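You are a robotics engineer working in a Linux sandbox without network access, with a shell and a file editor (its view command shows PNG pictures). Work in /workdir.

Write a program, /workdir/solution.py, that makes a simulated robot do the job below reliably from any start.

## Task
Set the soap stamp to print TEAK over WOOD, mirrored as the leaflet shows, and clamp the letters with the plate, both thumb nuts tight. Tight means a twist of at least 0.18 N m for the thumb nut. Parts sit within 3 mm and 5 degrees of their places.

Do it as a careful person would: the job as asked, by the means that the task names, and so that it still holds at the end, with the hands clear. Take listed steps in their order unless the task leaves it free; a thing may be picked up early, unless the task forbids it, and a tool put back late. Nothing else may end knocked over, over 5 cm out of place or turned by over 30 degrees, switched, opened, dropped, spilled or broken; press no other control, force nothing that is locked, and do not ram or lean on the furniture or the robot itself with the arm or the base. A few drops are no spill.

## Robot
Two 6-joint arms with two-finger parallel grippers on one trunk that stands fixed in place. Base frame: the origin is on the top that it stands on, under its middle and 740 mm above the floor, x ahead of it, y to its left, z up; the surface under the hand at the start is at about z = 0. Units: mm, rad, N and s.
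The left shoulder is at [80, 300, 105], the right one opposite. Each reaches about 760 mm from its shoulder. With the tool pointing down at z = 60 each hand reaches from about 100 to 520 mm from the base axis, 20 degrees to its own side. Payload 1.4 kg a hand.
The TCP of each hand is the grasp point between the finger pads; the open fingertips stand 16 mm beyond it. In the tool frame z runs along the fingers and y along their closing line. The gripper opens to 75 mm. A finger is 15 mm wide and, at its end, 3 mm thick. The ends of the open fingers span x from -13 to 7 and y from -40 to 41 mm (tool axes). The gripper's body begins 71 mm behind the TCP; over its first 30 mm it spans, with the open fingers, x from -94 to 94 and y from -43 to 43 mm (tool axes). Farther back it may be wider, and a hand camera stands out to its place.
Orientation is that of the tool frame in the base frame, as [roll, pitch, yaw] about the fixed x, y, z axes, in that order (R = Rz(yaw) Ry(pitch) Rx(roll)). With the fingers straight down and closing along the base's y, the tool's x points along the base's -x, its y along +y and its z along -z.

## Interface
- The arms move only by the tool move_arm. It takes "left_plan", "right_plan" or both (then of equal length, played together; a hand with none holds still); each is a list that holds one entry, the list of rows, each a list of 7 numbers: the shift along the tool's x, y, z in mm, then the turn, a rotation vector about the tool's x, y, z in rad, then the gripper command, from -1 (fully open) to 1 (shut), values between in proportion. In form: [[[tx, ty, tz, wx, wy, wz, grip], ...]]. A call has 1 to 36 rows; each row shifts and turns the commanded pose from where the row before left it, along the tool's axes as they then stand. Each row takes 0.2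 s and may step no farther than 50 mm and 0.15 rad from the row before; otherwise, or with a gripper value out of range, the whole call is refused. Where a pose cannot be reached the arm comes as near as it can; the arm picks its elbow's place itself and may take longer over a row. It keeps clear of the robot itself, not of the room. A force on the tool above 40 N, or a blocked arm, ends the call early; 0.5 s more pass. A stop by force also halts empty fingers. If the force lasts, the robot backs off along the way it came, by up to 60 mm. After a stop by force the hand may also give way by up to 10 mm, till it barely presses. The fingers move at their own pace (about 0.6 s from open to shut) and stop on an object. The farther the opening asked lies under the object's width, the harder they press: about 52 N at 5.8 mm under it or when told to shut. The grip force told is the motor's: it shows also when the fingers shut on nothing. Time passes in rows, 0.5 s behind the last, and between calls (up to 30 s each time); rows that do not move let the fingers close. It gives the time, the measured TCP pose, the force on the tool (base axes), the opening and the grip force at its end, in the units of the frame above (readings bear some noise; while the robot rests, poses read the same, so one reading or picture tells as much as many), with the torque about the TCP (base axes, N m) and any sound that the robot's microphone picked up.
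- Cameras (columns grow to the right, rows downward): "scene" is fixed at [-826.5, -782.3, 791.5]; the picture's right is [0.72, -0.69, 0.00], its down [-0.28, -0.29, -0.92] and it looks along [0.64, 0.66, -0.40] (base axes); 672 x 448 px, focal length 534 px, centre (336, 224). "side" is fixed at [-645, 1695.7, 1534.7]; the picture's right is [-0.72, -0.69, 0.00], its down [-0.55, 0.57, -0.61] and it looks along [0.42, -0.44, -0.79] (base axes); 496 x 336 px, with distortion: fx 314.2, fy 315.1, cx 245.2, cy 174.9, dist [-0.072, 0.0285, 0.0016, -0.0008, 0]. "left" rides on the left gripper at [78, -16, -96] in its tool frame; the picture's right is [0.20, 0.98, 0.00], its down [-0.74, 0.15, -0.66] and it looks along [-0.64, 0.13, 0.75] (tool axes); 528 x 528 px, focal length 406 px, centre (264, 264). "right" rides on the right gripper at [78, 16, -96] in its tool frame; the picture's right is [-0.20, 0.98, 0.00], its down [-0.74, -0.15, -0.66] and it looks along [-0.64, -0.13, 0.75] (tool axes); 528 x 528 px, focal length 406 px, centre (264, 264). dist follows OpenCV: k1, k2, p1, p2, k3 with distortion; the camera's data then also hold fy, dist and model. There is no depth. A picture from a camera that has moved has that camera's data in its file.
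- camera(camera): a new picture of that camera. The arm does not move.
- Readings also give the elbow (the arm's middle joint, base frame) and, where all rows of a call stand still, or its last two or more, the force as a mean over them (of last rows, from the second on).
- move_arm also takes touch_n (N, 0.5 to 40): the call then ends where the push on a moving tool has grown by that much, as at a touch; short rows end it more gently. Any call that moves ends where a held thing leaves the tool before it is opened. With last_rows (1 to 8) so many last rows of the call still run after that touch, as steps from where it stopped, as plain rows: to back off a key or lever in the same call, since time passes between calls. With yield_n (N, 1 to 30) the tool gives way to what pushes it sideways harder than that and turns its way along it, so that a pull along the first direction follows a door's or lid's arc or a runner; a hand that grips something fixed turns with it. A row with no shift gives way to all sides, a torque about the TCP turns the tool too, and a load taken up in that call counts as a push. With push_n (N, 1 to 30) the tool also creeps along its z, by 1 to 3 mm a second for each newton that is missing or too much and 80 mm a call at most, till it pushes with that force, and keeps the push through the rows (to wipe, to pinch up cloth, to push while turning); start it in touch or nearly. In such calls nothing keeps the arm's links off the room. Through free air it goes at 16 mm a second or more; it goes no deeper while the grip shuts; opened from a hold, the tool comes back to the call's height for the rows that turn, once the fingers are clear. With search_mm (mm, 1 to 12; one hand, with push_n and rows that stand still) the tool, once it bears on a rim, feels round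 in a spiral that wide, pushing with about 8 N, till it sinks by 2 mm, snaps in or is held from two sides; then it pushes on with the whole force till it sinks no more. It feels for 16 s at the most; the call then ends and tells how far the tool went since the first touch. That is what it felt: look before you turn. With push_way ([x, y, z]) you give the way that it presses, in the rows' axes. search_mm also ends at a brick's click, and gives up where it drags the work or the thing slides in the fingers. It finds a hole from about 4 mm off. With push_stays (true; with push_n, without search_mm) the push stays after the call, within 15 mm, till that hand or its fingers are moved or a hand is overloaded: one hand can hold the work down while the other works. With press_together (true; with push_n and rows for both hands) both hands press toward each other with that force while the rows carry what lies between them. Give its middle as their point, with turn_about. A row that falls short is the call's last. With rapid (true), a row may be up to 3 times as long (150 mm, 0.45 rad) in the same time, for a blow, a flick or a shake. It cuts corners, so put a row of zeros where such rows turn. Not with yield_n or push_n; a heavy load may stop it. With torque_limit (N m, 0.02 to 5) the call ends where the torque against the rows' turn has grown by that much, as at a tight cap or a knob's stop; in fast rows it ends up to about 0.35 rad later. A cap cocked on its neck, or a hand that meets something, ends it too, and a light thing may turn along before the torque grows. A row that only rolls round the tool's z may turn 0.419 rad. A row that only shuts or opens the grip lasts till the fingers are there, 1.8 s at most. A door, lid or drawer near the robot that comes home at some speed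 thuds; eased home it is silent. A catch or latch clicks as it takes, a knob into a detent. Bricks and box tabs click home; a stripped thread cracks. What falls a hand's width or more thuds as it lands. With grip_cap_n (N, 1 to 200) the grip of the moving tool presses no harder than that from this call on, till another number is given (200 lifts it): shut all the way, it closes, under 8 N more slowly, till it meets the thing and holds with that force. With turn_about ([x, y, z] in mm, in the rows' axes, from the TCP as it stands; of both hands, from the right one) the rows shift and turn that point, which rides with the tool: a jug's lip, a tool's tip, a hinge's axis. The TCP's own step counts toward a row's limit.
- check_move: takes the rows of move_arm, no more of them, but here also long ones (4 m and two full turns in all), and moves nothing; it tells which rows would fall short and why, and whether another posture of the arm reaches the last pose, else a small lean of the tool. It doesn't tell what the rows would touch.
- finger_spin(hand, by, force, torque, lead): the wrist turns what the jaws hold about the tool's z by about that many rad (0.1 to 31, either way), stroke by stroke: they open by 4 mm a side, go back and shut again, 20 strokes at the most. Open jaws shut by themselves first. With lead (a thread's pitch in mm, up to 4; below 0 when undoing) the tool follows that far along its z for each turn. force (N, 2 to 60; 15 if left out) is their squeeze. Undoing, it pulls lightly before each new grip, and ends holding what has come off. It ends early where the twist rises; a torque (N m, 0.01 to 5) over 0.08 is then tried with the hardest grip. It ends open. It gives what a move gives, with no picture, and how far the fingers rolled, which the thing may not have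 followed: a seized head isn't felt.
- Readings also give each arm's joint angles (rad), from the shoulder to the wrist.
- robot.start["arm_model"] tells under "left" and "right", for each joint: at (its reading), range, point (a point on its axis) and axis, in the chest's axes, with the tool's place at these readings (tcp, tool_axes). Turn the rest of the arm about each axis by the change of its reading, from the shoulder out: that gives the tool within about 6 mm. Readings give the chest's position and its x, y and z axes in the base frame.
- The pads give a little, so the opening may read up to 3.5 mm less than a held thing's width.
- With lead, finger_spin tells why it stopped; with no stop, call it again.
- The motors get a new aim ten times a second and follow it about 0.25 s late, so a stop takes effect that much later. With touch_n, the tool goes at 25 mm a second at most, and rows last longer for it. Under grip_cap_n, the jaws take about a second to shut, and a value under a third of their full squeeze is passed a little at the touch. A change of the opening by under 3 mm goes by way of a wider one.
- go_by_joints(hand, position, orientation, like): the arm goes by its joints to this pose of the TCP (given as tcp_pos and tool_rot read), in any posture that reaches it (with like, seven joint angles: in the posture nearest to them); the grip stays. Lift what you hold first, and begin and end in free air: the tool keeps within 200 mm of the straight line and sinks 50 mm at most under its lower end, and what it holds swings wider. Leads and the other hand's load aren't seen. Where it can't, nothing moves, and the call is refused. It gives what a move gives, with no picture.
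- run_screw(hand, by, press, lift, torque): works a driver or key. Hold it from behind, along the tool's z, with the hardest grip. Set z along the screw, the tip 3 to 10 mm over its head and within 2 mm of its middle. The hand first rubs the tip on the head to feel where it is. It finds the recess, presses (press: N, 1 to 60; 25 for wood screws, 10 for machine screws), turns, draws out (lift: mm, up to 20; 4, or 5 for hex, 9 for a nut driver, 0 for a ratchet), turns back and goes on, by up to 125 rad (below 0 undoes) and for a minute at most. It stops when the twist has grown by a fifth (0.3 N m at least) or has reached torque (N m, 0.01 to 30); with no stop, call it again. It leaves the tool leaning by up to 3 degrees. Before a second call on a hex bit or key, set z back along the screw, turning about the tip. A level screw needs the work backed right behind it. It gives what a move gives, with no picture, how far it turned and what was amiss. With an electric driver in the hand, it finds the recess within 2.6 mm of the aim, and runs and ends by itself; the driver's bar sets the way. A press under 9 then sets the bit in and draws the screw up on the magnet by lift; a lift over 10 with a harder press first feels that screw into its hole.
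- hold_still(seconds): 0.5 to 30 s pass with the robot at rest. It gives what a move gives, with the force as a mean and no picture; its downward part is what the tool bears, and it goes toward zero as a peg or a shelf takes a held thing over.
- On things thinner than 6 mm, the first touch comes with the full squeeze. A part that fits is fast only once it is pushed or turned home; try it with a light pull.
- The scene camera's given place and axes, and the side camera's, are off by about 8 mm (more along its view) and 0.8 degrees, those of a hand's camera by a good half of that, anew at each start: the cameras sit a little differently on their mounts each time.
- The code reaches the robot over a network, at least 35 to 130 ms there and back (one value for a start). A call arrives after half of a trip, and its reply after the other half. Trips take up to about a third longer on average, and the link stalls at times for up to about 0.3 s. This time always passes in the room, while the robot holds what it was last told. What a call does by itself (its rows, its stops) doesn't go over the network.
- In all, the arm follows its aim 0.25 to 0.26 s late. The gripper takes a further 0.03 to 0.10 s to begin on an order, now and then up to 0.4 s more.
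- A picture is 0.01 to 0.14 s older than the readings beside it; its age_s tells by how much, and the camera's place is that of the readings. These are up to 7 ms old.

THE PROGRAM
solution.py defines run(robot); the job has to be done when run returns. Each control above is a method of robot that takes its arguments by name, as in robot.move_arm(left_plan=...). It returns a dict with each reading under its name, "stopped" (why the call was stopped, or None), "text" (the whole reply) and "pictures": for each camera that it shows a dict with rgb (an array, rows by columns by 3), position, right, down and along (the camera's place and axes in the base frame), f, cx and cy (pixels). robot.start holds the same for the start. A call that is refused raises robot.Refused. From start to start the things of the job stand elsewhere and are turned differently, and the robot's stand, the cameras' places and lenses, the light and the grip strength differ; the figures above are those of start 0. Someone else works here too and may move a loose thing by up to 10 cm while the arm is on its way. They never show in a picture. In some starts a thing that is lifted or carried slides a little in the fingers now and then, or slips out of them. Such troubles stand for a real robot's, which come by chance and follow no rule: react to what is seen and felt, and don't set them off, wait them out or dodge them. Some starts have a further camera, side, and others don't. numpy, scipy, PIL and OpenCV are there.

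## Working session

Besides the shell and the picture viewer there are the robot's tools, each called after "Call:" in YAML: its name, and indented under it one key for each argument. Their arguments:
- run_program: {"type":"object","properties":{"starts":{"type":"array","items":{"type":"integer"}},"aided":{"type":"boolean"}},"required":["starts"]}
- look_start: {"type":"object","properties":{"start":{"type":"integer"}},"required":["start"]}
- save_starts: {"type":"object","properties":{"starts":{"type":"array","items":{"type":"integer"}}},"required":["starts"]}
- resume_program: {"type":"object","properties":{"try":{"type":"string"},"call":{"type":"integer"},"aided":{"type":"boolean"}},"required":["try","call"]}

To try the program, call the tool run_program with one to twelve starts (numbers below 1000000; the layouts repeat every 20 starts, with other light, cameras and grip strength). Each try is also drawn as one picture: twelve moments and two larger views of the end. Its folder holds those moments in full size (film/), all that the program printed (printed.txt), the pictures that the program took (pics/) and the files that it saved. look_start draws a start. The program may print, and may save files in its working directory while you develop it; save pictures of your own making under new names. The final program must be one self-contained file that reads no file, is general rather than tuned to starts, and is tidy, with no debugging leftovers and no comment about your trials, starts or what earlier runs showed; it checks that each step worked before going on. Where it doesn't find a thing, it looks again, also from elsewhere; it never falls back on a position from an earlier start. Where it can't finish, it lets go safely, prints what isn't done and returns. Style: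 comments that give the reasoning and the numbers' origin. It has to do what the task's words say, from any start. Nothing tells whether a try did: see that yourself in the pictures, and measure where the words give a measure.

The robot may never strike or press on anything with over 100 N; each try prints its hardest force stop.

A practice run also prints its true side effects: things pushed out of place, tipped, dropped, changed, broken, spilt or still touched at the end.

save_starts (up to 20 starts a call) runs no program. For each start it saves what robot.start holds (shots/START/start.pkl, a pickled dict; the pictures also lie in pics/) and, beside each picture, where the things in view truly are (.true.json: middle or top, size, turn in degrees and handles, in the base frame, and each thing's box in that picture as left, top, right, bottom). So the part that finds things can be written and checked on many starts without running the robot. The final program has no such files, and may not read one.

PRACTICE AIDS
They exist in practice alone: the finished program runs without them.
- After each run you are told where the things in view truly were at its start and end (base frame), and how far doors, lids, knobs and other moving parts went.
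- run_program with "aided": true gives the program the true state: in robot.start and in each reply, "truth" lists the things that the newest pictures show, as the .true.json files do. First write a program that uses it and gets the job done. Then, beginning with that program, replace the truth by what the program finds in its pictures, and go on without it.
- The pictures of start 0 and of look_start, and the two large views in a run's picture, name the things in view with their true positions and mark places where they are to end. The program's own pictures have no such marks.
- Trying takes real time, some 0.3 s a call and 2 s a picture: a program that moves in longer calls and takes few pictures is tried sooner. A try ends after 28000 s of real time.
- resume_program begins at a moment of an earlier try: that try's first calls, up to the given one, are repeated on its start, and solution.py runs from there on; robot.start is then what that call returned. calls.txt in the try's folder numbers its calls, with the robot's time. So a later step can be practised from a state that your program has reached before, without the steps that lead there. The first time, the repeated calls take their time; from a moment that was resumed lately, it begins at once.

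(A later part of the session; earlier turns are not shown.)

```bash
cd /workdir && cat src/h_plan.py
```

```text
# ----------------------------------------------------------------------------------------------
# Choosing grips, places to change the grip, and points of view
# ----------------------------------------------------------------------------------------------

STRAIGHT = 18.0                         # mm that the hand comes straight along its fingers


class Grips:
    """The ways to hold a shape: poses of the tool in its frame, and how much each is disliked."""

    def __init__(self, shape, width, yaws, pitches, places):
        """The places are those of the pads' middle, as (aside, height); the first is the best."""
        self.corners, self.width, self.opening = shape.corners, width, width + 13
        pitches = sorted({sign * pitch for sign in (-1, 1) for pitch in pitches})
        choices = list(itertools.product(yaws, pitches, places))
        self.places_each = len(places)
        self.dislike = np.array([abs(pitch) / 40 + np.abs(np.subtract(place, places[0])) @ (0.1, 0.2)
                                 for _, pitch, place in choices])
        self.poses = np.array([lying_flat(0, 0, height, yaw * DEG) @ pose(aside * X, turn(pitch * DEG * Y) @ DOWN)
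                               @ pose(-PAD) for yaw, pitch, (aside, height) in choices])
        # Where there is no room otherwise, the fingers come less wide, or askew: a light part turns
        # into line as they close.
        skews = sorted(itertools.product((0, -15, 15), (0, -15, 15), (0, -22, 22)), key=norm)[1:]
        self.approaches = [(pose(), self.opening), (pose(), width + 7)]
        self.approaches += [(turn_about(places[0][1] * Z, np.array(skew) * DEG), width + 16) for skew in skews]

    def leaning(self, grip):
        """The tool's pose, over a spot, that sets the part upright on it.

        Tilted by over 40 degrees the hand's body would meet the ground. So the part may be let go
        on an edge of its sole, leaning by up to 16 degrees; it would topple only at 25.
        """
        axis = np.cross(grip[:3, 2], -Z)
        lean = turn(unit(axis) * np.clip(np.arccos(np.clip(-grip[2, 2], -1, 1)) - 38 * DEG, 0, 16 * DEG))
        return pose(-(self.corners @ lean[2]).min() * Z, lean) @ grip


# The tips go 12 mm down a block, 9 mm down a nut's wheel, across two of its flats, and 2.5 mm past
# the plate's underside, unless it lies on the board.
GRIPS = {BLOCK: Grips(BLOCK, BODY, range(0, 360, 90), (0, 8, 16, 24, 34, 44, 50, 56, 70, 84, 96, 110),
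                      [(aside, 25) for aside in (0, -3, 3, -5.5, 5.5)] + [(aside, 17) for aside in (0, -4, 4)]),
         NUT: Grips(NUT, NUT_WIDTH, range(15, 360, 30), (0, 8, 16, 28, 40, 52), [(1.5, 12)]),
         PLATE: Grips(PLATE, PLATE_SIZE[1], (0, 180), (0, 8, 16), [(0, 2.5), (-8, 2.5), (8, 2.5), (0, 6.5)])}

# How a thing is to be taken; direct tells whether that grip can bring it to its goal.
Plan = collections.namedtuple("Plan", "arm grip skew opening direct")


def strain(arm, tools, ways):
    """Cost of coming near the joints' limits at these poses, or on the way in; infinite beyond them.

    Each of the ways makes the poses on the way from the poses at its end.
    """
    margin = np.min([arm.margin(tools)] + [arm.margin(way(tools)) for way in ways], axis=0)
    return np.where((margin > SAFE_MARGIN) & arm.keeps_off_robot(tools), 8 * np.maximum(0.2 - margin, 0), np.inf)


def drawn_back(tools):
    return tools @ pose(-STRAIGHT * Z)


def moved_by(offset):
    return lambda tools: pose(offset) @ tools


def crowding(room, points, tool, ways, needed=1.2):
    """Cost of the hand's coming near other things at this pose or on the way in."""
    least = np.inf
    for there in [tool] + [way(tool) for way in ways]:
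        least = min(least, room(placed(there, points)))
        if least < needed:
            return np.inf
    return 0.4 * max(0, 5 - least)


class Goal:
    """Where a part is to end: frames that are as good as one another, and the way in to them."""

    def __init__(self, frames, ways, opening, steepest, camera_side=np.zeros(3)):
        self.frames, self.ways, self.opening, self.steepest = frames, ways, opening, steepest
        self.camera_side = camera_side      # where the hand's camera should stand, seen from the part

    def costs(self, arm, room, grips):
        """For each of these grips, the cost of the best frame and which one that is."""
        points = hand_points(self.opening)
        tools = np.array(self.frames)[:, None] @ grips
        costs = strain(arm, tools, self.ways) + np.where(-grips[:, 2, 2] > np.cos(self.steepest), 0, np.inf)
        costs += 0.7 * (norm(self.camera_side) - tools[..., :3, 0] @ self.camera_side)
        best = costs.argmin(0)
        costs = costs.min(0)
        for i in np.flatnonzero(np.isfinite(costs)):
            costs[i] += crowding(room, points, tools[best[i], i], self.ways)
        return costs, best


class Planner:
    """Plans one carry of a thing: to its goal, or to a spot from which that is nearer."""

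    CHANGE = 3.0        # the cost of setting a thing down and taking it anew

    def __init__(self, arms, bench, thing, goal):
        self.arms, self.bench, self.thing, self.goal = arms, bench, thing, goal
        self.grips, self.room = GRIPS[thing.shape], bench.obstacles(thing)
        self.points = hand_points(self.grips.opening)
        self.finals = {arm: goal.costs(arm, self.room, self.grips.poses)[0] + self.grips.dislike for arm in arms}

    def pick_costs(self, arm, frame, opening):
        tools, points = frame @ self.grips.poses, hand_points(opening)
        costs = strain(arm, tools, [drawn_back]) + 0.5 * (1 + tools[:, 2, 2]) + np.where(tools[:, 2, 2] < -0.5, 0, np.inf)
        for i in np.flatnonzero(np.isfinite(costs)):
            costs[i] += crowding(self.room, points, tools[i], [drawn_back])
        for side, bad in self.thing.bad_grips:
            alike = np.einsum("nij,ij->n", tools[:, :3, :3], bad[:3, :3]) > 2.9
            costs += 2.5 * alike * (side == arm.side and norm(bad[:3, 3] - frame[:3, 3]) < 50)
        return costs

    def choose_grip(self):
        """A plan, or None where no hand can take the thing."""
        for skew, opening in self.grips.approaches:
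            picks = {arm: self.pick_costs(arm, self.thing.frame @ skew, opening) for arm in self.arms}
            arm = min(self.arms, key=lambda one: (picks[one] + self.finals[one]).min())
            totals = picks[arm] + self.finals[arm]
            if totals.min() > self.CHANGE:
                holds = [hold for one in self.arms for hold in self.holds(one, picks[one] + self.grips.dislike, 30)]
                cost, hold, _ = self.choose_spot(holds)
                if cost + self.CHANGE < totals.min():
                    return Plan(*hold[:2], skew, opening, False)
            if np.isfinite(totals.min()):
                return Plan(arm, self.grips.poses[totals.argmin()], skew, opening, True)
        return None

    def holds(self, arm, costs, count):
        """So many holds of least cost, as (arm, grip, cost), each with another turn of the tool."""
        best = costs.reshape(-1, self.grips.places_each).argmin(1) + np.arange(0, len(costs), self.grips.places_each)
        return [(arm, self.grips.poses[i], costs[i]) for i in sorted(best, key=costs.item)[:count] if costs[i] < np.inf]

    @staticmethod
    def onward(frames, holds):
        """For a thing at each of these frames, the cost of the best of these holds and the tool's pose in it."""
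        if not holds:
            return np.full(len(frames), np.inf), frames
        costs = np.array([strain(arm, frames @ grip, [drawn_back]) + cost for arm, grip, cost in holds])
        return costs.min(0), frames @ np.array([grip for _, grip, _ in holds])[costs.argmin(0)]

    def choose_spot(self, holds):
        """The least cost of setting the thing down from one of these holds, that hold, and the tool's pose."""
        best = np.inf, None, None
        if not holds:
            return best
        spots = self.bench.free_spots(self.thing)
        costs, next_tools = self.onward(spots, [hold for arm in self.arms for hold in self.holds(arm, self.finals[arm], 6)])
        # Where the goal can't be reached from a spot, a spot near one from which it can is the next best.
        good = np.unique(spots[np.isfinite(costs), :3, 3], axis=0)
        remote = np.linalg.norm(spots[:, None, :3, 3] - good, axis=-1).min(1, initial=900) / 50
        endings = [(self.grips.leaning(hold[1]), hold, np.minimum(costs, 3 * self.CHANGE + remote), costs, next_tools)
                   for hold in holds if hold[1][2, 2] < -0.5]
        if not self.thing.upright:
            # It may also be laid down again as it lay, turned so that a slanting grip can stand it up.
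            lying = pose(rotation=self.thing.frame[:3, :3])
            lying[2, 3] = -(self.grips.corners @ lying[2, :3]).min()
            slanting = [0 if grip[2, 2] < -0.5 and clearance(placed(lying @ grip, self.points)) > 2.5 else np.inf
                        for grip in self.grips.poses] + self.grips.dislike
            costs, next_tools = self.onward(spots @ lying, [hold for arm in self.arms for hold in self.holds(arm, slanting, 4)])
            endings += [(lying @ hold[1], hold, costs + 5 * self.CHANGE + remote, costs, next_tools) for hold in holds]
        detour = np.linalg.norm(spots[:, :3, 3] - self.goal.frames[0][:3, 3], axis=1) / 400
        ways = [drawn_back, moved_by(15 * Z)]
        totals = np.array([cost + strain(arm, spots @ over_spot, ways) + rest + detour
                           for over_spot, (arm, _, cost), rest, _, _ in endings])
        # Crowding is slow to work out and only adds to the cost, so the cheapest are tried first.
        for flat in np.argsort(totals, axis=None)[:4000]:
            if totals.flat[flat] >= best[0]:
                break
            (over_spot, hold, _, costs, next_tools), i = endings[flat // len(spots)], flat % len(spots)
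            total = totals.flat[flat] + crowding(self.room, self.points, spots[i] @ over_spot, ways)
            if total + costs[i] < np.inf:
                total += crowding(self.room, self.points, next_tools[i], [drawn_back])
            if total < best[0]:
                best = total, hold, spots[i] @ over_spot
        return best


# Poses of the tool that have the origin in view, a little under the fingertips in the picture.
VIEWS = {side: np.array([
    pose(rotation=turn(yaw * DEG * Z) @ turn(-tilt * DEG * Y) @ turn(lean * DEG * X) @ DOWN)
    @ pose(-MOUNT[side][:3, 3] - distance * np.array([-np.sin(24 * DEG), 0, np.cos(24 * DEG)]))
    for yaw in range(0, 360, 15) for tilt in (-30, -15, 0, 15, 30, 45) for lean in (-20, 0, 20)
    for distance in (200, 235, 280, 340)]) for side in HANDED}


def choose_view(arms, bench, point, earlier, slants, normal=Z, searching=False):
    """An arm and a pose for a look at a point: close, unlike the earlier poses, and within a range
    of degrees from the normal. Seen from straight above, a flat face may mirror the lamp.

    In a search it is rather the pose that shows most of what has not been searched.
    """
    options = []
    for arm in arms:
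        tools = pose(point) @ VIEWS[arm.side]
        cameras = tools @ inverse(arm.hand)
        rays = cameras[:, :3, 3] - point
        slant = np.degrees(np.arccos(np.clip(unit(rays) @ normal, -1, 1)))
        costs = (strain(arm, tools, []) + np.abs(slant - np.clip(slant, *slants)) / 8
                 + 0.25 * np.abs(arm.joints_for(tools) - arm.joints).max(1)
                 + np.where(tools[:, 2, 3] > TRAVEL_HEIGHT + 18, 0, np.inf))
        costs += -3 * newly_seen(arm, bench, cameras) if searching else np.linalg.norm(rays, axis=1) / 100
        for other in earlier:
            costs += 3 * np.exp(2.5 * (np.einsum("nij,ij->n", tools[:, :3, :3], other[:3, :3]) - 3))
        options += [(costs[i], arm, tools[i]) for i in np.argsort(costs)[:150] if np.isfinite(costs[i])]
    room, points = bench.obstacles(), hand_points(FULL_OPENING)
    for _, arm, tool in sorted(options, key=lambda option: option[0]):
        if (room(placed(tool, points)) > 15
                and not bench.behind_leaflet((tool @ inverse(arm.hand))[:3, 3], point)[0]):
            return arm, tool
    return None, None


def newly_seen(arm, bench, cameras):
    """For each pose of the camera, how many unsearched cells it shows, as a share of the most."""
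    seen = np.einsum("nci,nij->ncj", bench.cells[~bench.searched] - cameras[:, None, :3, 3], cameras[:, :3, :3])
    shot = arm.open_shot
    pixels = shot.project(np.eye(4), seen.reshape(-1, 3))
    shown = shot.look_up(shot.well_inside(shot.open_view()), pixels).reshape(seen.shape[:2])
    counts = (shown & (np.linalg.norm(seen, axis=2) < SEARCH_RANGE)).sum(1)
    return counts / max(counts.max(), 1)
```

```bash
cd /workdir && cat src/i_job.py
```

```text
# ----------------------------------------------------------------------------------------------
# Getting to know the bench, and taking and carrying things
# ----------------------------------------------------------------------------------------------

class Failure(Exception):
    """The job can't be finished."""


class Worker:
    """Both arms with their cameras: what every step of the job has in common."""

    def __init__(self, robot):
        self.robot, self.bench = robot, Bench()
        self.arms = [Arm(robot, side, self.bench) for side in ("right", "left")]
        self.holder_views = []      # arm, joint readings and fit of each calibration picture

    def go(self, arm, tool):
        for other in self.arms:
            if other is not arm:
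                other.park()
        arm.travel(tool)

    # Calibration

    def survey(self):
        """Looks round from near the arms' bases, as the leaflet and the wall may stand anywhere farther out."""
        shots = []
        for arm in self.arms:
            own = [arm.shoot()]
            for place in ((25, 240, 160), (50, 240, 160), (75, 240, 160), (65, 130, 140), (35, 130, 140), (5, 130, 140)):
                arm.travel(arm.facing(*place))
                own.append(arm.shoot())
            arm.hand, arm.open_shot = fit_fingers(own).frame, own[0]
            for shot in own:
                arm.place_camera(shot)
            # The fingers are of a neutral dark grey.
            fingers = cv2.erode(own[0].finger_mask(), np.ones((9, 9), np.uint8)) > 0
            arm.white = np.median([shot.raw[fingers].mean(0) for shot in own], axis=0)
            for shot in own:
                shot.balance(arm.white)
            shots += [(arm, shot) for shot in own]
        score, holder = search_flat([shot for _, shot in shots], HOLDER, HOLDER_TOP, (350, 0), 350)[0]
        if score < 0.4:
            raise Failure("the holder is not to be seen")
        # The stamp faces the one who sets it.
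        self.bench.set_holder(holder if holder[:2, 1] @ holder[:2, 3] > 0 else holder @ pose(rotation=turn(np.pi * Z)))
        for arm in self.arms[::-1]:
            shots += [(arm, shot) for shot in self.view_holder(arm)]
        self.bench.things.append(Thing(PLATE, self.bench.on_rests))
        self.bench.search_anew()
        for arm, shot in shots:
            arm.place_camera(shot)
            self.bench.take_in(shot, shot.open_view())
        dbg("survey", self)  #DBG

    def view_holder(self, arm):
        """Calibrates an arm on pictures of the holder from five unlike poses."""
        shots, poses, good = [], [], 0
        while good < 5 and len(poses) < 12:
            if self.face(self.bench.holder[:3, 3], poses, (15, 45), arms=[arm]) is None:
                continue
            shot = arm.shoot()
            shots.append(shot)
            guess = self.bench.holder
            if good < 2:
                guess = search_flat([shot], HOLDER, HOLDER_TOP, guess[:2, 3], 60)[0][1]
                guess = guess @ pose(rotation=turn(np.pi * Z * (guess[:3, 1] @ self.bench.holder[:3, 1] < 0)))
            fit = fit_shape(shot, HOLDER, shot.seen_from_here(guess), weights(10, 10, 15, 0.06, 0.06, 0.07), 25, restarts=12)
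            dbg("fit", "calib", shot, HOLDER, fit)  #DBG
            if fit.share > 0.75 and fit.matched > 80:
                good += 1
                self.holder_views.append((arm, shot.joints, fit))
                self.calibrate()
        if good < 2:
            raise Failure(f"the {arm.side} hand's camera does not make out the holder")
        return shots

    def calibrate(self):
        """Finds the joints' offsets and the holder's place that agree best with all its pictures."""
        spreads, usual = np.tile(ERROR_SPREADS, 2), np.tile(USUAL_ERRORS, 2)
        # Beside the fit's own error there is the play of the joints: 0.4 mm and 0.002 rad.
        play = np.diag(np.square([0.4] * 3 + [0.002] * 3))
        roots = [np.linalg.cholesky(np.linalg.inv(np.linalg.inv(fit.information + 1e-6 * np.eye(6)) + play)).T
                 for _, _, fit in self.holder_views]

        def misses(values):
            holder = lying_flat(*values[-3:-1], HOLDER_TOP, values[-1])
            errors = dict(zip(self.arms, values[:-3].reshape(2, -1)))
            return np.concatenate([(values[:-3] - usual) / spreads] + [
                root @ difference(fit.frame, arm.hand @ inverse(arm.tool_at(joints, errors[arm])) @ holder)
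                for root, (arm, joints, fit) in zip(roots, self.holder_views)])

        start = np.r_[self.arms[0].errors, self.arms[1].errors, self.bench.holder[:2, 3], yaw_of(self.bench.holder)]
        values = least_squares(misses, start, loss="soft_l1", f_scale=2, x_scale=np.r_[spreads, 10, 10, 0.04], max_nfev=25).x
        for arm, errors in zip(self.arms, values[:-3].reshape(2, -1)):
            arm.errors = errors
        self.bench.set_holder(lying_flat(*values[-3:-1], HOLDER_TOP, values[-1]))
        dbg("calib", self, misses(values))  #DBG

    # Looking

    def look(self, arm, target=None):
        """Takes a picture and brings the bench up to date. Returns whether it shows the target."""
        shot = arm.shoot()
        return self.bench.take_in(shot, self.view_past_load(arm, shot), target)

    @staticmethod
    def view_past_load(arm, shot):
        if arm.held is None:
            return shot.open_view()
        return shot.open_view([(shot.hand @ inverse(arm.grip), arm.held.shape)], 13)

    def face(self, point, earlier, slants, arms=None, **wishes):
        """Brings an open hand's camera before a point, and returns that arm, if any gets there.

        The pose is unlike the earlier ones, and is added to them.
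        """
        for _ in range(3):
            arm, tool = choose_view(arms or self.arms, self.bench, point, earlier[-5:], slants, **wishes)
            if arm is None:
                break
            earlier.append(tool)
            try:
                self.go(arm, tool)
            except Setback:
                continue
            if arm.width < FULL_OPENING - 5:
                arm.set_opening(FULL_OPENING)
            return arm
        earlier.append(np.eye(4))
        return None

    def look_at(self, thing):
        arm = self.face(thing.middle, thing.looks, (20, 32), normal=unit(thing.frame[:3, 2] + 0.3 * Z))
        return arm is not None and self.look(arm, thing)

    def search_further(self):
        """Looks at the nearest part of the bench that has not been searched. Returns whether there is any."""
        bench = self.bench
        cells = np.flatnonzero(~bench.searched)
        if len(cells):
            point = bench.cells[cells[np.linalg.norm(bench.cells[cells] - bench.last_loss, axis=1).argmin()]]
            arm = self.face(point, [], (20, 45), searching=True)
            if arm is not None:
                self.look(arm)
            # A part is at least as large as a cell, and the next search covers what this one skips.
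            bench.searched |= np.linalg.norm(bench.cells - point, axis=1) < (35 if arm else 70)
        return len(cells) > 0

    def seek(self, shape, letter=None):
        """A loose thing of that shape and letter. Reads doubtful letters, then searches the bench."""
        for _ in range(2):
            while True:
                things = self.bench.loose(shape)
                fitting = [thing for thing in things if thing.known and thing.letter == letter]
                if fitting:
                    # One that has fallen on the holder is in the way there.
                    return max(fitting, key=lambda thing: (self.bench.ground_at(thing.middle) > BOARD_TOP,
                                                           -len(thing.bad_grips), thing.upright, thing.worth))
                doubtful = [thing for thing in things if not thing.known]
                unread = [thing for thing in doubtful if len(thing.looks) < 3]
                # A block that lies with its letter turned away is stood up to be read.
                lying = [thing for thing in doubtful if not thing.upright and thing.worth > 0.002]
                if unread:
                    self.look_at(max(unread, key=lambda t: (t.letter == letter, -len(t.looks), t.worth)))
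                elif lying:
                    return lying[0]
                elif not self.search_further():
                    break
            self.bench.search_anew()
        raise Failure(f"no {letter or 'thumb nut'} is to be found")

    # Taking and setting down

    def plan_for(self, thing, goal):
        plan = Planner(self.arms, self.bench, thing, goal).choose_grip()
        dbg("plan", thing, plan)  #DBG
        if plan is None:
            self.look_at(thing)
            raise Setback("no hand can take it")
        return plan

    def take(self, thing, plan, letter=None):
        """Closes in on a thing, looking anew at each stage since it may be moved meanwhile, and lifts it."""
        arm, grip, opening = plan.arm, plan.skew @ plan.grip, plan.opening
        planned = thing.frame
        # Drawn back along its fingers, the hand has the thing in view however it is tilted.
        room, points = self.bench.obstacles(), hand_points(FULL_OPENING)
        lookouts = [planned @ grip @ pose(-back * Z) for back in (65, 50, 35)]
        lookouts = [tool for tool in lookouts if arm.margin(tool) > SAFE_MARGIN and crowding(room, points, tool, []) < 1]
        try:
            self.go(arm, (lookouts + [planned @ grip @ pose(-STRAIGHT * Z)])[0])
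        except Setback:
            thing.bad_grips.append((arm.side, planned @ grip))
            raise
        for stage in range(4):
            if not self.look(arm, thing):
                thing.worth = 0.0
                if thing in self.bench.things:
                    thing.bad_grips.append((arm.side, planned @ grip))
                    if not self.look_at(thing) and len(thing.bad_grips) > 2 and thing in self.bench.things:
                        self.bench.things.remove(thing)
                raise Setback("it is not where it was")
            change = difference(planned, thing.frame)
            dbg("take", thing, change)  #DBG
            if norm(change[:3]) > 25 or norm(change[3:]) > 0.3 or thing.known and thing.letter != letter:
                raise Setback("it lies otherwise than it seemed to")
            ready = drawn_back(thing.frame @ grip)
            if stage and norm(difference(arm.tool, ready)[:3]) < 5:
                break
            arm.order_opening(opening)
            arm.travel(ready, opening)
        goal = thing.frame @ grip
        if not np.isfinite(crowding(self.bench.obstacles(thing), hand_points(opening), goal, [], 0)):
            raise Setback("there is no room for the fingers")
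        arm.glide(goal @ pose(-12 * Z), goal, pace=5)
        miss = difference(arm.tool, goal)
        if norm(miss[:3]) < 4:
            arm.set_opening(0)
        dbg("grip", arm, miss)  #DBG
        if not arm.closed_on(GRIPS[thing.shape].width):
            thing.bad_grips.append((arm.side, goal))
            self.let_go(arm, opening + 4)
            raise Setback("the fingers did not close on it")
        arm.held = thing
        arm.grip = arm.first_grip = inverse(thing.frame @ plan.skew) @ arm.tool
        self.bench.things.remove(thing)
        arm.lift(12)
        self.check_hold(arm, arm.shoot())

    def check_hold(self, arm, shot):
        """Measures how the thing lies in the fingers, since it may slide there or slip out."""
        shape = arm.held.shape
        guess = shot.hand @ inverse(arm.grip)
        # Its like would be taken for a part of it, and the letters stand out of the plate's windows.
        view = shot.open_view([(shot.seen_from_here(thing.frame), thing.shape)
                               for thing in self.bench.things if thing.shape in (shape, BLOCK)])
        # The pads fix it along their closing line and against turning about any other line.
        to_tool = np.kron(np.eye(2), arm.grip[:3, :3].T)
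        for loose, reach in ((1, 8), (5, 35)):
            trust = to_tool.T @ weights(1.5 * loose, 1.0, 1.0 * loose, 0.02, 0.03 * loose, 0.02) @ to_tool
            fit = fit_shape(shot, shape, guess, trust, reach, view, restarts=3 * loose)
            dbg("fit", "hold", shot, shape, fit, guess)  #DBG
            if (fit.share > 0.4 or fit.matched > 50) and not arm.dropped:
                arm.grip = inverse(fit.frame) @ shot.hand
                return
        raise Setback("the thing is not seen in the fingers")

    def let_go(self, arm, opening):
        """Opens the fingers where they are and draws them back."""
        if arm.held is not None:
            arm.held.frame, arm.held.worth = arm.load, 0.002
            self.bench.things.append(arm.held)
            arm.held = None
        arm.set_opening(opening)
        back = drawn_back(arm.tool)
        arm.glide(back if arm.margin(back) > 0 else shifted(arm.tool, 10 * Z))

    def set_down(self, arm, goal):
        """Sets what the hand holds on a free spot, chosen with the next grip in mind."""
        thing = arm.held
        for _ in range(4):
            planner = Planner(self.arms, self.bench, thing, goal)
            tool = planner.choose_spot([(arm, arm.grip, 0.0)])[2]
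            if tool is None:
                break
            ground = apply(tool @ inverse(arm.grip), thing.shape.corners)[:, 2].min()
            self.go(arm, shifted(tool, 15 * Z))
            shot = arm.shoot()
            grip = arm.grip
            self.check_hold(arm, shot)
            self.bench.take_in(shot, self.view_past_load(arm, shot))
            free = crowding(self.bench.obstacles(), arm.outline(planner.grips.opening), shifted(tool, 8 * Z), [], 0)
            if norm(difference(grip, arm.grip)[3:]) < 0.1 and np.isfinite(free):
                # The arm gives about 0.6 mm for each newton, so it needs no stop on the force.
                corners = apply(tool @ inverse(arm.grip), thing.shape.corners)
                tool = shifted(tool, (ground - 4 - corners[:, 2].min()) * Z)
                arm.glide(shifted(tool, 12 * Z), tool, pace=3, pressing=True)
                dbg("down", arm, tool)  #DBG
                arm.glide(shifted(arm.tool, -0.5 * Z), pace=4, pressing=True)
                self.let_go(arm, planner.grips.opening + 4)
                if thing.frame[2, 2] > 0.9:     # from an edge of its sole it drops upright
                    thing.frame = lying_flat(*thing.frame[:2, 3], ground, yaw_of(thing.frame))
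                thing.looks, thing.bad_grips = [], []
                return
        raise Failure("there is no free spot to set a part down")

    def fetch(self, shape, goal, letter=None):
        """Returns an arm that holds such a thing in a grip that can bring it to the goal."""
        for _ in range(5):
            thing = self.seek(shape, letter)
            plan = self.plan_for(thing, goal)
            self.take(thing, plan, letter)
            if plan.direct and thing.known:
                return plan.arm
            self.set_down(plan.arm, goal)
        raise Setback("it does not come to lie well in the hand")

    def persist(self, step, goal, *arguments):
        """Tries a step till it works. After a setback the hands are emptied, so that it can begin anew."""
        for _ in range(8):
            try:
                for arm in self.arms:
                    self.empty(arm, goal)
                return step(goal, *arguments)
            except Setback as setback:
                trouble = setback
                dbg("note", "SETBACK", setback)  #DBG
        raise Failure(trouble)

    def empty(self, arm, goal):
        if arm.dropped:
            arm.held = None
            self.bench.search_anew(arm.tool[:3, 3])
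        if arm.held is not None:
            self.set_down(arm, goal)

    def withdraw(self):
        """Lets go of anything still held, low over what is under it, and brings the hands clear."""
        for arm in self.arms:
            with contextlib.suppress(Setback):
                if arm.held is not None and not arm.dropped:
                    lowest = apply(arm.load, arm.held.shape.corners)[:, 2].min()
                    lower = shifted(arm.tool, (self.bench.ground_at(arm.tool[:3, 3]) - lowest - 2) * Z)
                    arm.send(arm.rows_through([forward(arm.side, arm.joints_for(lower))], 5), touch_n=6)
                    self.let_go(arm, arm.width + 12)
            try:
                arm.park()
            except Setback:
                arm.held = None
                arm.lift(60)
```

```bash
cd /workdir && cat src/j_steps.py
```

```text
# ----------------------------------------------------------------------------------------------
# The steps of the leaflet
# ----------------------------------------------------------------------------------------------

class Pocket:
    """A letter's place in the holder. All its frames are given in the holder's frame.

    The arms come to rest up to 1.5 mm off, but a pocket leaves 0.4 mm on each side of a foot. So
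    a block goes in leaning: its lowest corner is put well inside the pocket, and slid into the
    pocket's corner. It leans away from the letters that are set, and by no more than lets the
    foot go all the way down.
    """

    LEAN = 7.5 * DEG
    # How far inside the corner is put: differently each time, as the same error would stop it again.
    INSIDES = np.array([(3, 3.8, 0), (3, 3.8, 0), (4, 5.3, 0), (2, 2.5, 0), (4, 3, 0), (2.5, 5.3, 0), (3, 3.8, 0)])

    def __init__(self, letter, x, y):
        self.letter, self.seat = letter, pose((x, y, -POCKET_DEPTH))
        self.outwards = np.array([-1, np.sign(y), 0])
        self.corner = np.array([x, y, 0]) + self.outwards * np.r_[POCKET_SIZE, 0] / 2
        self.foot_corner = self.outwards * (BODY, FOOT, 0) / 2
        self.halves = [0, np.pi] if letter == "O" else [0]
        self.block = None

    def leaning(self, inside, height, lean=LEAN):
        """A block's frame with its lowest corner so far inside the pocket's corner, at that height."""
        return (pose(self.corner - inside * self.outwards + height * Z, turn(lean * np.cross(Z, self.outwards)))
                @ pose(-self.foot_corner))

    def shows_letter(self, shot, holder):
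        """Whether the picture has the letter where it belongs; None if it can't tell.

        Seen from over 24 degrees aside, a block that has not sunk in shows its letter 3 mm off.
        There a letter matches by 0.55 at most, and in its right place by 0.7 or more.
        """
        frame = shot.seen_from_here(holder @ self.seat)
        scores = read_letter(shot, frame, shot.open_view())
        if not scores.any() or not np.cos(56 * DEG) < unit(inverse(frame)[:3, 3] - BODY_TOP * Z)[2] < np.cos(24 * DEG):
            return None
        dbg("note", "   letter", self.letter, scores[LETTERS.index(self.letter), 0], scores.max())  #DBG
        return bool(scores[LETTERS.index(self.letter), 0] > max(0.65, scores.max() - 0.04))


class Guesses:
    """How far a part must lie from where it was seen to belong (x, y, yaw), learnt from each try."""

    def __init__(self, *spreads):
        draws = np.random.default_rng(0).normal(size=(3000, 3)) * 1.8
        self.offsets, self.odds = draws * spreads, np.exp(-np.sqrt(1 + (draws ** 2).sum(1)) * 1.5)

    def learn(self, offset, play, passed):
        near = np.exp(-0.5 * (((self.offsets - offset) / play) ** 2).sum(1))
        self.odds *= 0.02 + near if passed else 1 - 0.85 * near

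    @property
    def best(self):
        return self.offsets[self.odds.argmax()]


class Job(Worker):
    """Each step takes the goal of its part first, and raises Setback unless it has checked its work."""

    def __init__(self, robot):
        super().__init__(robot)
        self.pockets = [Pocket(*slot) for slot in SLOTS]

    def see_holder(self, arm, shot):
        """The holder's frame as this picture has it, with the arm's present error in it; or None."""
        covering = [(shot.seen_from_here(thing.frame), thing.shape) for thing in self.bench.things]
        covering += [(shot.hand @ inverse(arm.grip), arm.held.shape)] if arm.held else []
        guess = shot.seen_from_here(self.bench.holder)
        fit = fit_shape(shot, HOLDER, guess, weights(2, 2, 2, 0.012, 0.012, 0.012), 14, shot.open_view(covering), restarts=6)
        dbg("fit", "holder", shot, HOLDER, fit, guess)  #DBG
        return shot.camera @ fit.frame if fit.share > 0.55 and fit.matched > 24 else None

    def hover(self, arm, goal):
        """Brings the part over its goal. Returns which of the goal's frames, and the holder as seen from there."""
        choice = goal.costs(arm, self.bench.obstacles(), arm.grip[None])[1][0]
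        self.go(arm, goal.ways[-1](goal.frames[choice] @ arm.grip))
        shot = arm.shoot()
        self.check_hold(arm, shot)
        if arm.slid:
            raise Setback("it has slid too far in the fingers")
        holder = self.see_holder(arm, shot)
        return choice, self.bench.holder if holder is None else holder

    def leave_in_place(self, arm, opening, frame):
        thing = arm.held
        arm.relax()
        self.let_go(arm, opening)
        thing.frame, thing.in_place = self.bench.holder @ frame, True
        return thing

    def views_of_holder(self, point, first=None):
        """Pictures of a place on the holder from unlike poses, each with the holder's frame in it."""
        poses = []
        for arm in [first] * (first is not None) + [None] * 4:
            arm = arm or self.face(apply(self.bench.holder, point), poses, (32, 46))
            if arm is not None:
                shot = arm.shoot()
                holder = self.see_holder(arm, shot)
                if holder is not None:
                    yield shot, holder

    # The letters

    def letter_goal(self, pocket):
        holder = self.bench.holder
        # The block comes down beside its pocket, on the side where no letter stands yet.
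        ways = [moved_by(holder[:3, :3] @ (pocket.outwards * (-2.7, -3.8, 0) + 4 * Z)), moved_by(15 * Z - 5 * holder[:3, 0])]
        return Goal([spun(holder @ pocket.leaning(0, -5), half) for half in pocket.halves], ways, BODY + 7, 26 * DEG)

    def set_letter(self, goal, pocket):
        if pocket.block is None:
            arm = self.fetch(BLOCK, goal, pocket.letter)
            for inside in pocket.INSIDES:
                choice, holder = self.hover(arm, goal)
                if self.insert(arm, pocket, holder, pocket.halves[choice], inside):
                    break
                arm.lift(12)
            else:
                raise Setback("it does not go into its pocket")
            pocket.block = self.leave_in_place(arm, goal.opening, pocket.seat)
            arm.lift(30)
            self.check_letters([pocket], arm)
        if pocket.block is None:
            raise Setback("it does not stand right in its pocket")

    def insert(self, arm, pocket, holder, half, inside):
        """Feels the block's foot into its pocket. Returns whether it has sunk in."""

        def tool(*place):
            return spun(holder @ pocket.leaning(*place), half) @ arm.grip

        def corner():
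            return apply(inverse(holder) @ spun(arm.load, half), pocket.foot_corner)

        def tell(what):  #DBG
            dbg("note", "   ", what, (corner() - pocket.corner) * (-pocket.outwards + Z), "f", holder[:3, :3].T @ arm.force)  #DBG

        arm.glide(tool(inside, 4), pace=5)
        tell("over")  #DBG
        # The sole meets the pocket's far rims when its corner is 2 mm deep.
        arm.glide(tool(inside, -6), pace=2.5, pressing=True)
        tell("touch")  #DBG
        touch = corner()[2]
        for beyond in (3.5, 5):
            # Pressed hard while it slides, the block would turn in the fingers.
            arm.glide(tool(inside / 2, touch - 0.2), tool(-beyond, touch - 1.2), pace=1.5, pressing=True)
            tell("slid")  #DBG
            arm.glide(tool(0.5 - beyond, touch - 4), tool(-1, touch - 9, pocket.LEAN / 3), pace=1.5, pressing=True)
            tell("down")  #DBG
            if corner()[2] < min(touch - 3.5, -4) or corner()[2] < -7:
                return True
            arm.glide(tool(inside / 2, touch + 0.5), pace=2, pressing=True)
        return False

    def check_letters(self, pockets, arm=None):
        """Looks till each letter is seen in its place. One that twice plainly isn't counts as loose again."""
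        seen = set()
        for pocket in pockets:
            views, misses = self.views_of_holder(apply(pocket.seat, BODY_TOP * Z), arm), 0
            while pocket not in seen and (view := next(views, None)):
                verdicts = {other: other.shows_letter(*view) for other in pockets if other not in seen}
                seen.update(filter(verdicts.get, verdicts))
                misses += verdicts[pocket] is False
            if pocket not in seen and misses > 1:
                self.bench.things.remove(pocket.block)
                pocket.block = None
                self.bench.search_anew(apply(self.bench.holder, pocket.seat[:3, 3]))

    # The plate

    def plate_goal(self):
        # The fingertips stand 2.5 mm under the plate, and so meet the holder first.
        return Goal([spun(shifted(self.bench.holder, 5 * Z), half) for half in (0, np.pi)], [moved_by(35 * Z)],
                    PLATE_SIZE[1] + 8, 20 * DEG)

    def set_plate(self, goal):
        plate = self.seek(PLATE)
        plan = self.plan_for(plate, goal)
        arm, grip = plan.arm, plan.grip
        # The plate will hide the holder. So the hand first looks at it from where it is to come back to.
        half = (0, np.pi)[arm.margin(np.array(goal.frames) @ grip).argmax()]
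        self.go(arm, arm.tool_at(arm.raised(arm.joints_for(spun(self.bench.holder, half) @ grip), arm.outline(), 90)[-1]))
        arm.set_opening(FULL_OPENING)
        holder = self.see_holder(arm, arm.shoot())
        holder = spun(self.bench.holder if holder is None else holder, half)
        self.take(plate, plan)
        self.go(arm, shifted(holder, 36 * Z) @ arm.grip)
        self.feel_down(arm, lying_flat(*holder[:3, 3], yaw_of(holder)))
        self.leave_in_place(arm, goal.opening, pose(PLATE_SEAT * Z))
        arm.lift(40)
        for shot, holder in self.views_of_holder(np.zeros(3), arm):
            seat = shot.seen_from_here(shifted(holder, PLATE_SEAT * Z))
            view = shot.open_view([(shot.seen_from_here(thing.frame), BLOCK) for thing in self.bench.all(BLOCK)])
            fit = fit_shape(shot, PLATE, seat, weights(1, 1, 4, 0.03, 0.03, 0.01), 8, view, restarts=4)
            dbg("fit", "seated", shot, PLATE, fit, seat)  #DBG
            # Caught on a stud or on the letters, an end of it would be 14 mm higher.
            if fit.share > 0.55 and np.abs(apply(inverse(seat) @ fit.frame, PLATE.corners) - PLATE.corners).max() < 3.5:
                return
        plate.in_place = False
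        raise Setback("it does not lie flat on the letters' feet")

    def feel_down(self, arm, holder):
        """Lowers the plate over the letters and then the studs, by steps of 3 mm: about 6 N at most.

        Where it doesn't sink, it is lifted a little and tried at the likeliest place that is left.
        """
        guesses, passed, offset = Guesses(0.8, 0.8, 0.25 * DEG), False, np.zeros(3)
        over_letters, over_studs = np.array([1.2, 0.65, 0.8 * DEG]), np.array([0.55, 0.55, 0.35 * DEG])

        def measure():
            there = inverse(holder) @ arm.load
            return np.r_[there[:2, 3], yaw_of(there)], there[2, 3] + abs(there[2, 0]) * STUD_X

        def tool(offset, height):
            return holder @ lying_flat(*offset[:2], height, offset[2]) @ arm.grip

        self.check_hold(arm, arm.shoot())
        arm.glide(tool(offset, 29.5), pace=3)
        for _ in range(60):
            _, before = measure()
            arm.glide(tool(offset, apply(inverse(holder), arm.load[:3, 3])[2] - 3), pace=2, pressing=True)
            if before < STUD_TOP + 3:       # where only one end bears, the plate tips in the fingers
                self.check_hold(arm, arm.shoot())
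            at, height = measure()
            dbg("note", "   feel", at * (1, 1, 1 / DEG), height, "f", holder[:3, :3].T @ arm.force)  #DBG
            if height < 8:
                arm.glide(tool(at, 2), pace=2, pressing=True)
                return
            if not passed and height < 21:
                passed = True
                guesses.learn(at, over_letters, True)
                offset = guesses.best
            if before - height < 1.2:
                guesses.learn(at, over_studs if passed else over_letters, False)
                offset = guesses.best
                arm.glide(tool(at, height + 1.8), tool(offset, height + 1.8), tool(offset, height + 0.8), pace=2, pressing=True)
        arm.glide(tool(at, 36), pace=3)
        raise Setback("it does not go down over the letters and studs")

    # The thumb nuts

    def nut_goal(self, side):
        top = self.bench.holder @ pose((side * STUD_X, 0, STUD_TOP))
        # Only from beyond the holder's end does the camera see that end past the plate.
        return Goal([spun(top, flat * FLAT) for flat in range(12)], [moved_by(22 * Z)], NUT_OPENING, 4 * DEG,
                    camera_side=side * self.bench.holder[:3, 0])

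    def set_nut(self, goal, side):
        arm = self.fetch(NUT, goal)
        for spread in (0.6, 0.9, 1.3):
            choice, holder = self.hover(arm, goal)
            top = lying_flat(*apply(holder, (side * STUD_X, 0, STUD_TOP)), yaw_of(goal.frames[choice]))
            if self.find_stud(arm, top, Guesses(spread, spread, 0)):
                break
            arm.lift(10)
        else:
            raise Setback("it does not find the stud")
        turned = self.wind(arm, NUT_TURNS * 1.5)
        # Tight over 2.5 mm too early, it is cocked on the thread; never tight, it has not taken hold.
        if not NUT_TURNS - 5 * np.pi < turned < NUT_TURNS * 1.5:
            self.wind(arm, -min(turned, NUT_TURNS) - np.pi)
            arm.lift(12)
            raise Setback("it does not run down the thread")
        self.leave_in_place(arm, NUT_OPENING, pose((side * STUD_X, 0, PLATE_SEAT + PLATE_SIZE[2])))

    @staticmethod
    def find_stud(arm, top, guesses):
        """Taps the nut on the stud's end till it sinks on, which is by 2 mm. Dragged, it would turn in the fingers."""

        def tap(offset, depth):
            here = apply(inverse(top), arm.load[:3, 3])
            clear = max(here[2], depth + 6)
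            arm.glide(*[top @ pose(point) @ arm.grip for point in ((*here[:2], clear), (*offset, clear))], pace=3)
            arm.glide(top @ pose((*offset, depth)) @ arm.grip, pace=2, pressing=True)
            return apply(inverse(top), arm.load[:3, 3])

        # Well off the middle the collar surely lands on the stud, which tells the height of its end.
        touches = [tap((4.5, 0), -4.5)[2]]
        for _ in range(22):
            at = tap(guesses.best[:2], max(touches[-3:]) - 3.6)
            dbg("note", "   stud", touches[-1], at, "f", arm.force)  #DBG
            if at[2] < np.median(touches[-3:]) - 1.25:
                return True
            touches.append(at[2])
            guesses.learn(np.r_[at[:2], 0], np.array([0.5, 0.5, 1]), False)
        return False

    def wind(self, arm, angle):
        """Turns the nut stroke by stroke, by that angle (clockwise) or till it is tight. Returns how far."""
        axis, start, sense = arm.load[:3, 3], arm.tool, np.sign(angle)

        def tool(spin, sink=0.0):
            return shifted(turn_about(axis, -sense * spin * Z) @ start, -sink * Z)

        def stroke(end, pressed, pace, torque):
            sink = sense * min(turned, NUT_TURNS) * THREAD / (2 * np.pi) + pressed
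            spins = np.linspace(at, end, 2 + int(abs(end - at) / 0.1))[1:]
            return arm.glide(*[tool(spin, sink) for spin in spins], pace=pace, pressing=True, torque_limit=torque)

        # A stroke goes as far round as the wrist gets, and ends where the fingers will meet two flats again.
        room, points = self.bench.obstacles(), hand_points(NUT_OPENING)
        first, last = (way * FLAT * len(list(itertools.takewhile(
            lambda there: np.isfinite(strain(arm, there, []) + crowding(room, points, there, [], 0)),
            [tool(way * flats * FLAT) for flats in range(1, 8)]))) for way in (-1, 1))
        at, turned = 0.0, 0.0
        for _ in range(80):
            if at > last - 0.05:
                arm.set_opening(NUT_OPENING)
                stroke(first, 0, 42, 2)
                arm.set_opening(0)
                at = first
                if not arm.closed_on(NUT_WIDTH):
                    arm.held = None
                    self.let_go(arm, NUT_OPENING)
                    self.bench.search_anew(axis)
                    raise Setback("the nut has fallen off the stud")
            # Till the thread has taken hold, the nut is pressed down. The hand stops a quarter of a
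            # second late, so the last turn is made slowly.
            slow = sense > 0 and turned > NUT_TURNS - 0.9
            end = last if slow or sense < 0 else min(last, at + NUT_TURNS - 0.6 - turned)
            stopped = stroke(end, 2 * (sense > 0 and turned < 5), 18 if slow else 42, TIGHT if sense > 0 else 1.5)
            tight = stopped and sense > 0 and self.stands_twist(arm)
            now = min(np.linspace(at, end, 300), key=lambda spin: norm(difference(tool(spin), arm.tool)[3:]))
            at, turned = now, turned + now - at
            dbg("note", "   stroke", turned, stopped, arm.width, arm.torque)  #DBG
            if tight or turned > abs(angle):
                return turned
        raise Failure("a thumb nut does not turn")

    @staticmethod
    def stands_twist(arm):
        """Whether the nut holds the wrist back by 2 degrees, which takes 0.24 N m. Turning freely it trails by under 1."""
        arm.aim = arm.reading       # after a stop on the torque, that is the command
        arm.send([[0, 0, 0, 0, 0, DEG, arm.order]] * 4 + [[0] * 6 + [arm.order]] * 2, pressing=True)
        dbg("note", "   twist", difference(arm.reading, arm.aim) * (1, 1, 1, 57.3, 57.3, 57.3), arm.torque, arm.force, arm.width)  #DBG
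        return difference(arm.reading, arm.aim)[5] > 2 * DEG

    # The whole

    def steps(self):
        """Yields what is to be done next, as its name, method, goal and further arguments."""
        for _ in range(3):
            for pocket in self.pockets:
                if pocket.block is None:
                    yield f"letter {pocket.letter}", self.set_letter, self.letter_goal(pocket), pocket
            dbg("state", self, "letters")  #DBG
            self.check_letters(self.pockets)
            if all(pocket.block for pocket in self.pockets):
                break
        else:
            raise Failure("the letters do not stay in their pockets")
        yield "plate", self.set_plate, self.plate_goal()
        dbg("state", self, "plate")  #DBG
        for side in (-1, 1):
            yield "thumb nut", self.set_nut, self.nut_goal(side), side


def run(robot):
    job = Job(robot)
    undone = [f"letter {letter}" for letter, _, _ in SLOTS] + ["plate", "thumb nut", "thumb nut"]
    try:
        job.survey()
        dbg("state", job, "survey")  #DBG
        for name, *step in job.steps():
            job.persist(*step)
            if name in undone:
                undone.remove(name)
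    except (Failure, Setback) as trouble:
        print(f"Stopped, as {trouble}. Not done: {', '.join(undone)}.")
    job.withdraw()
```

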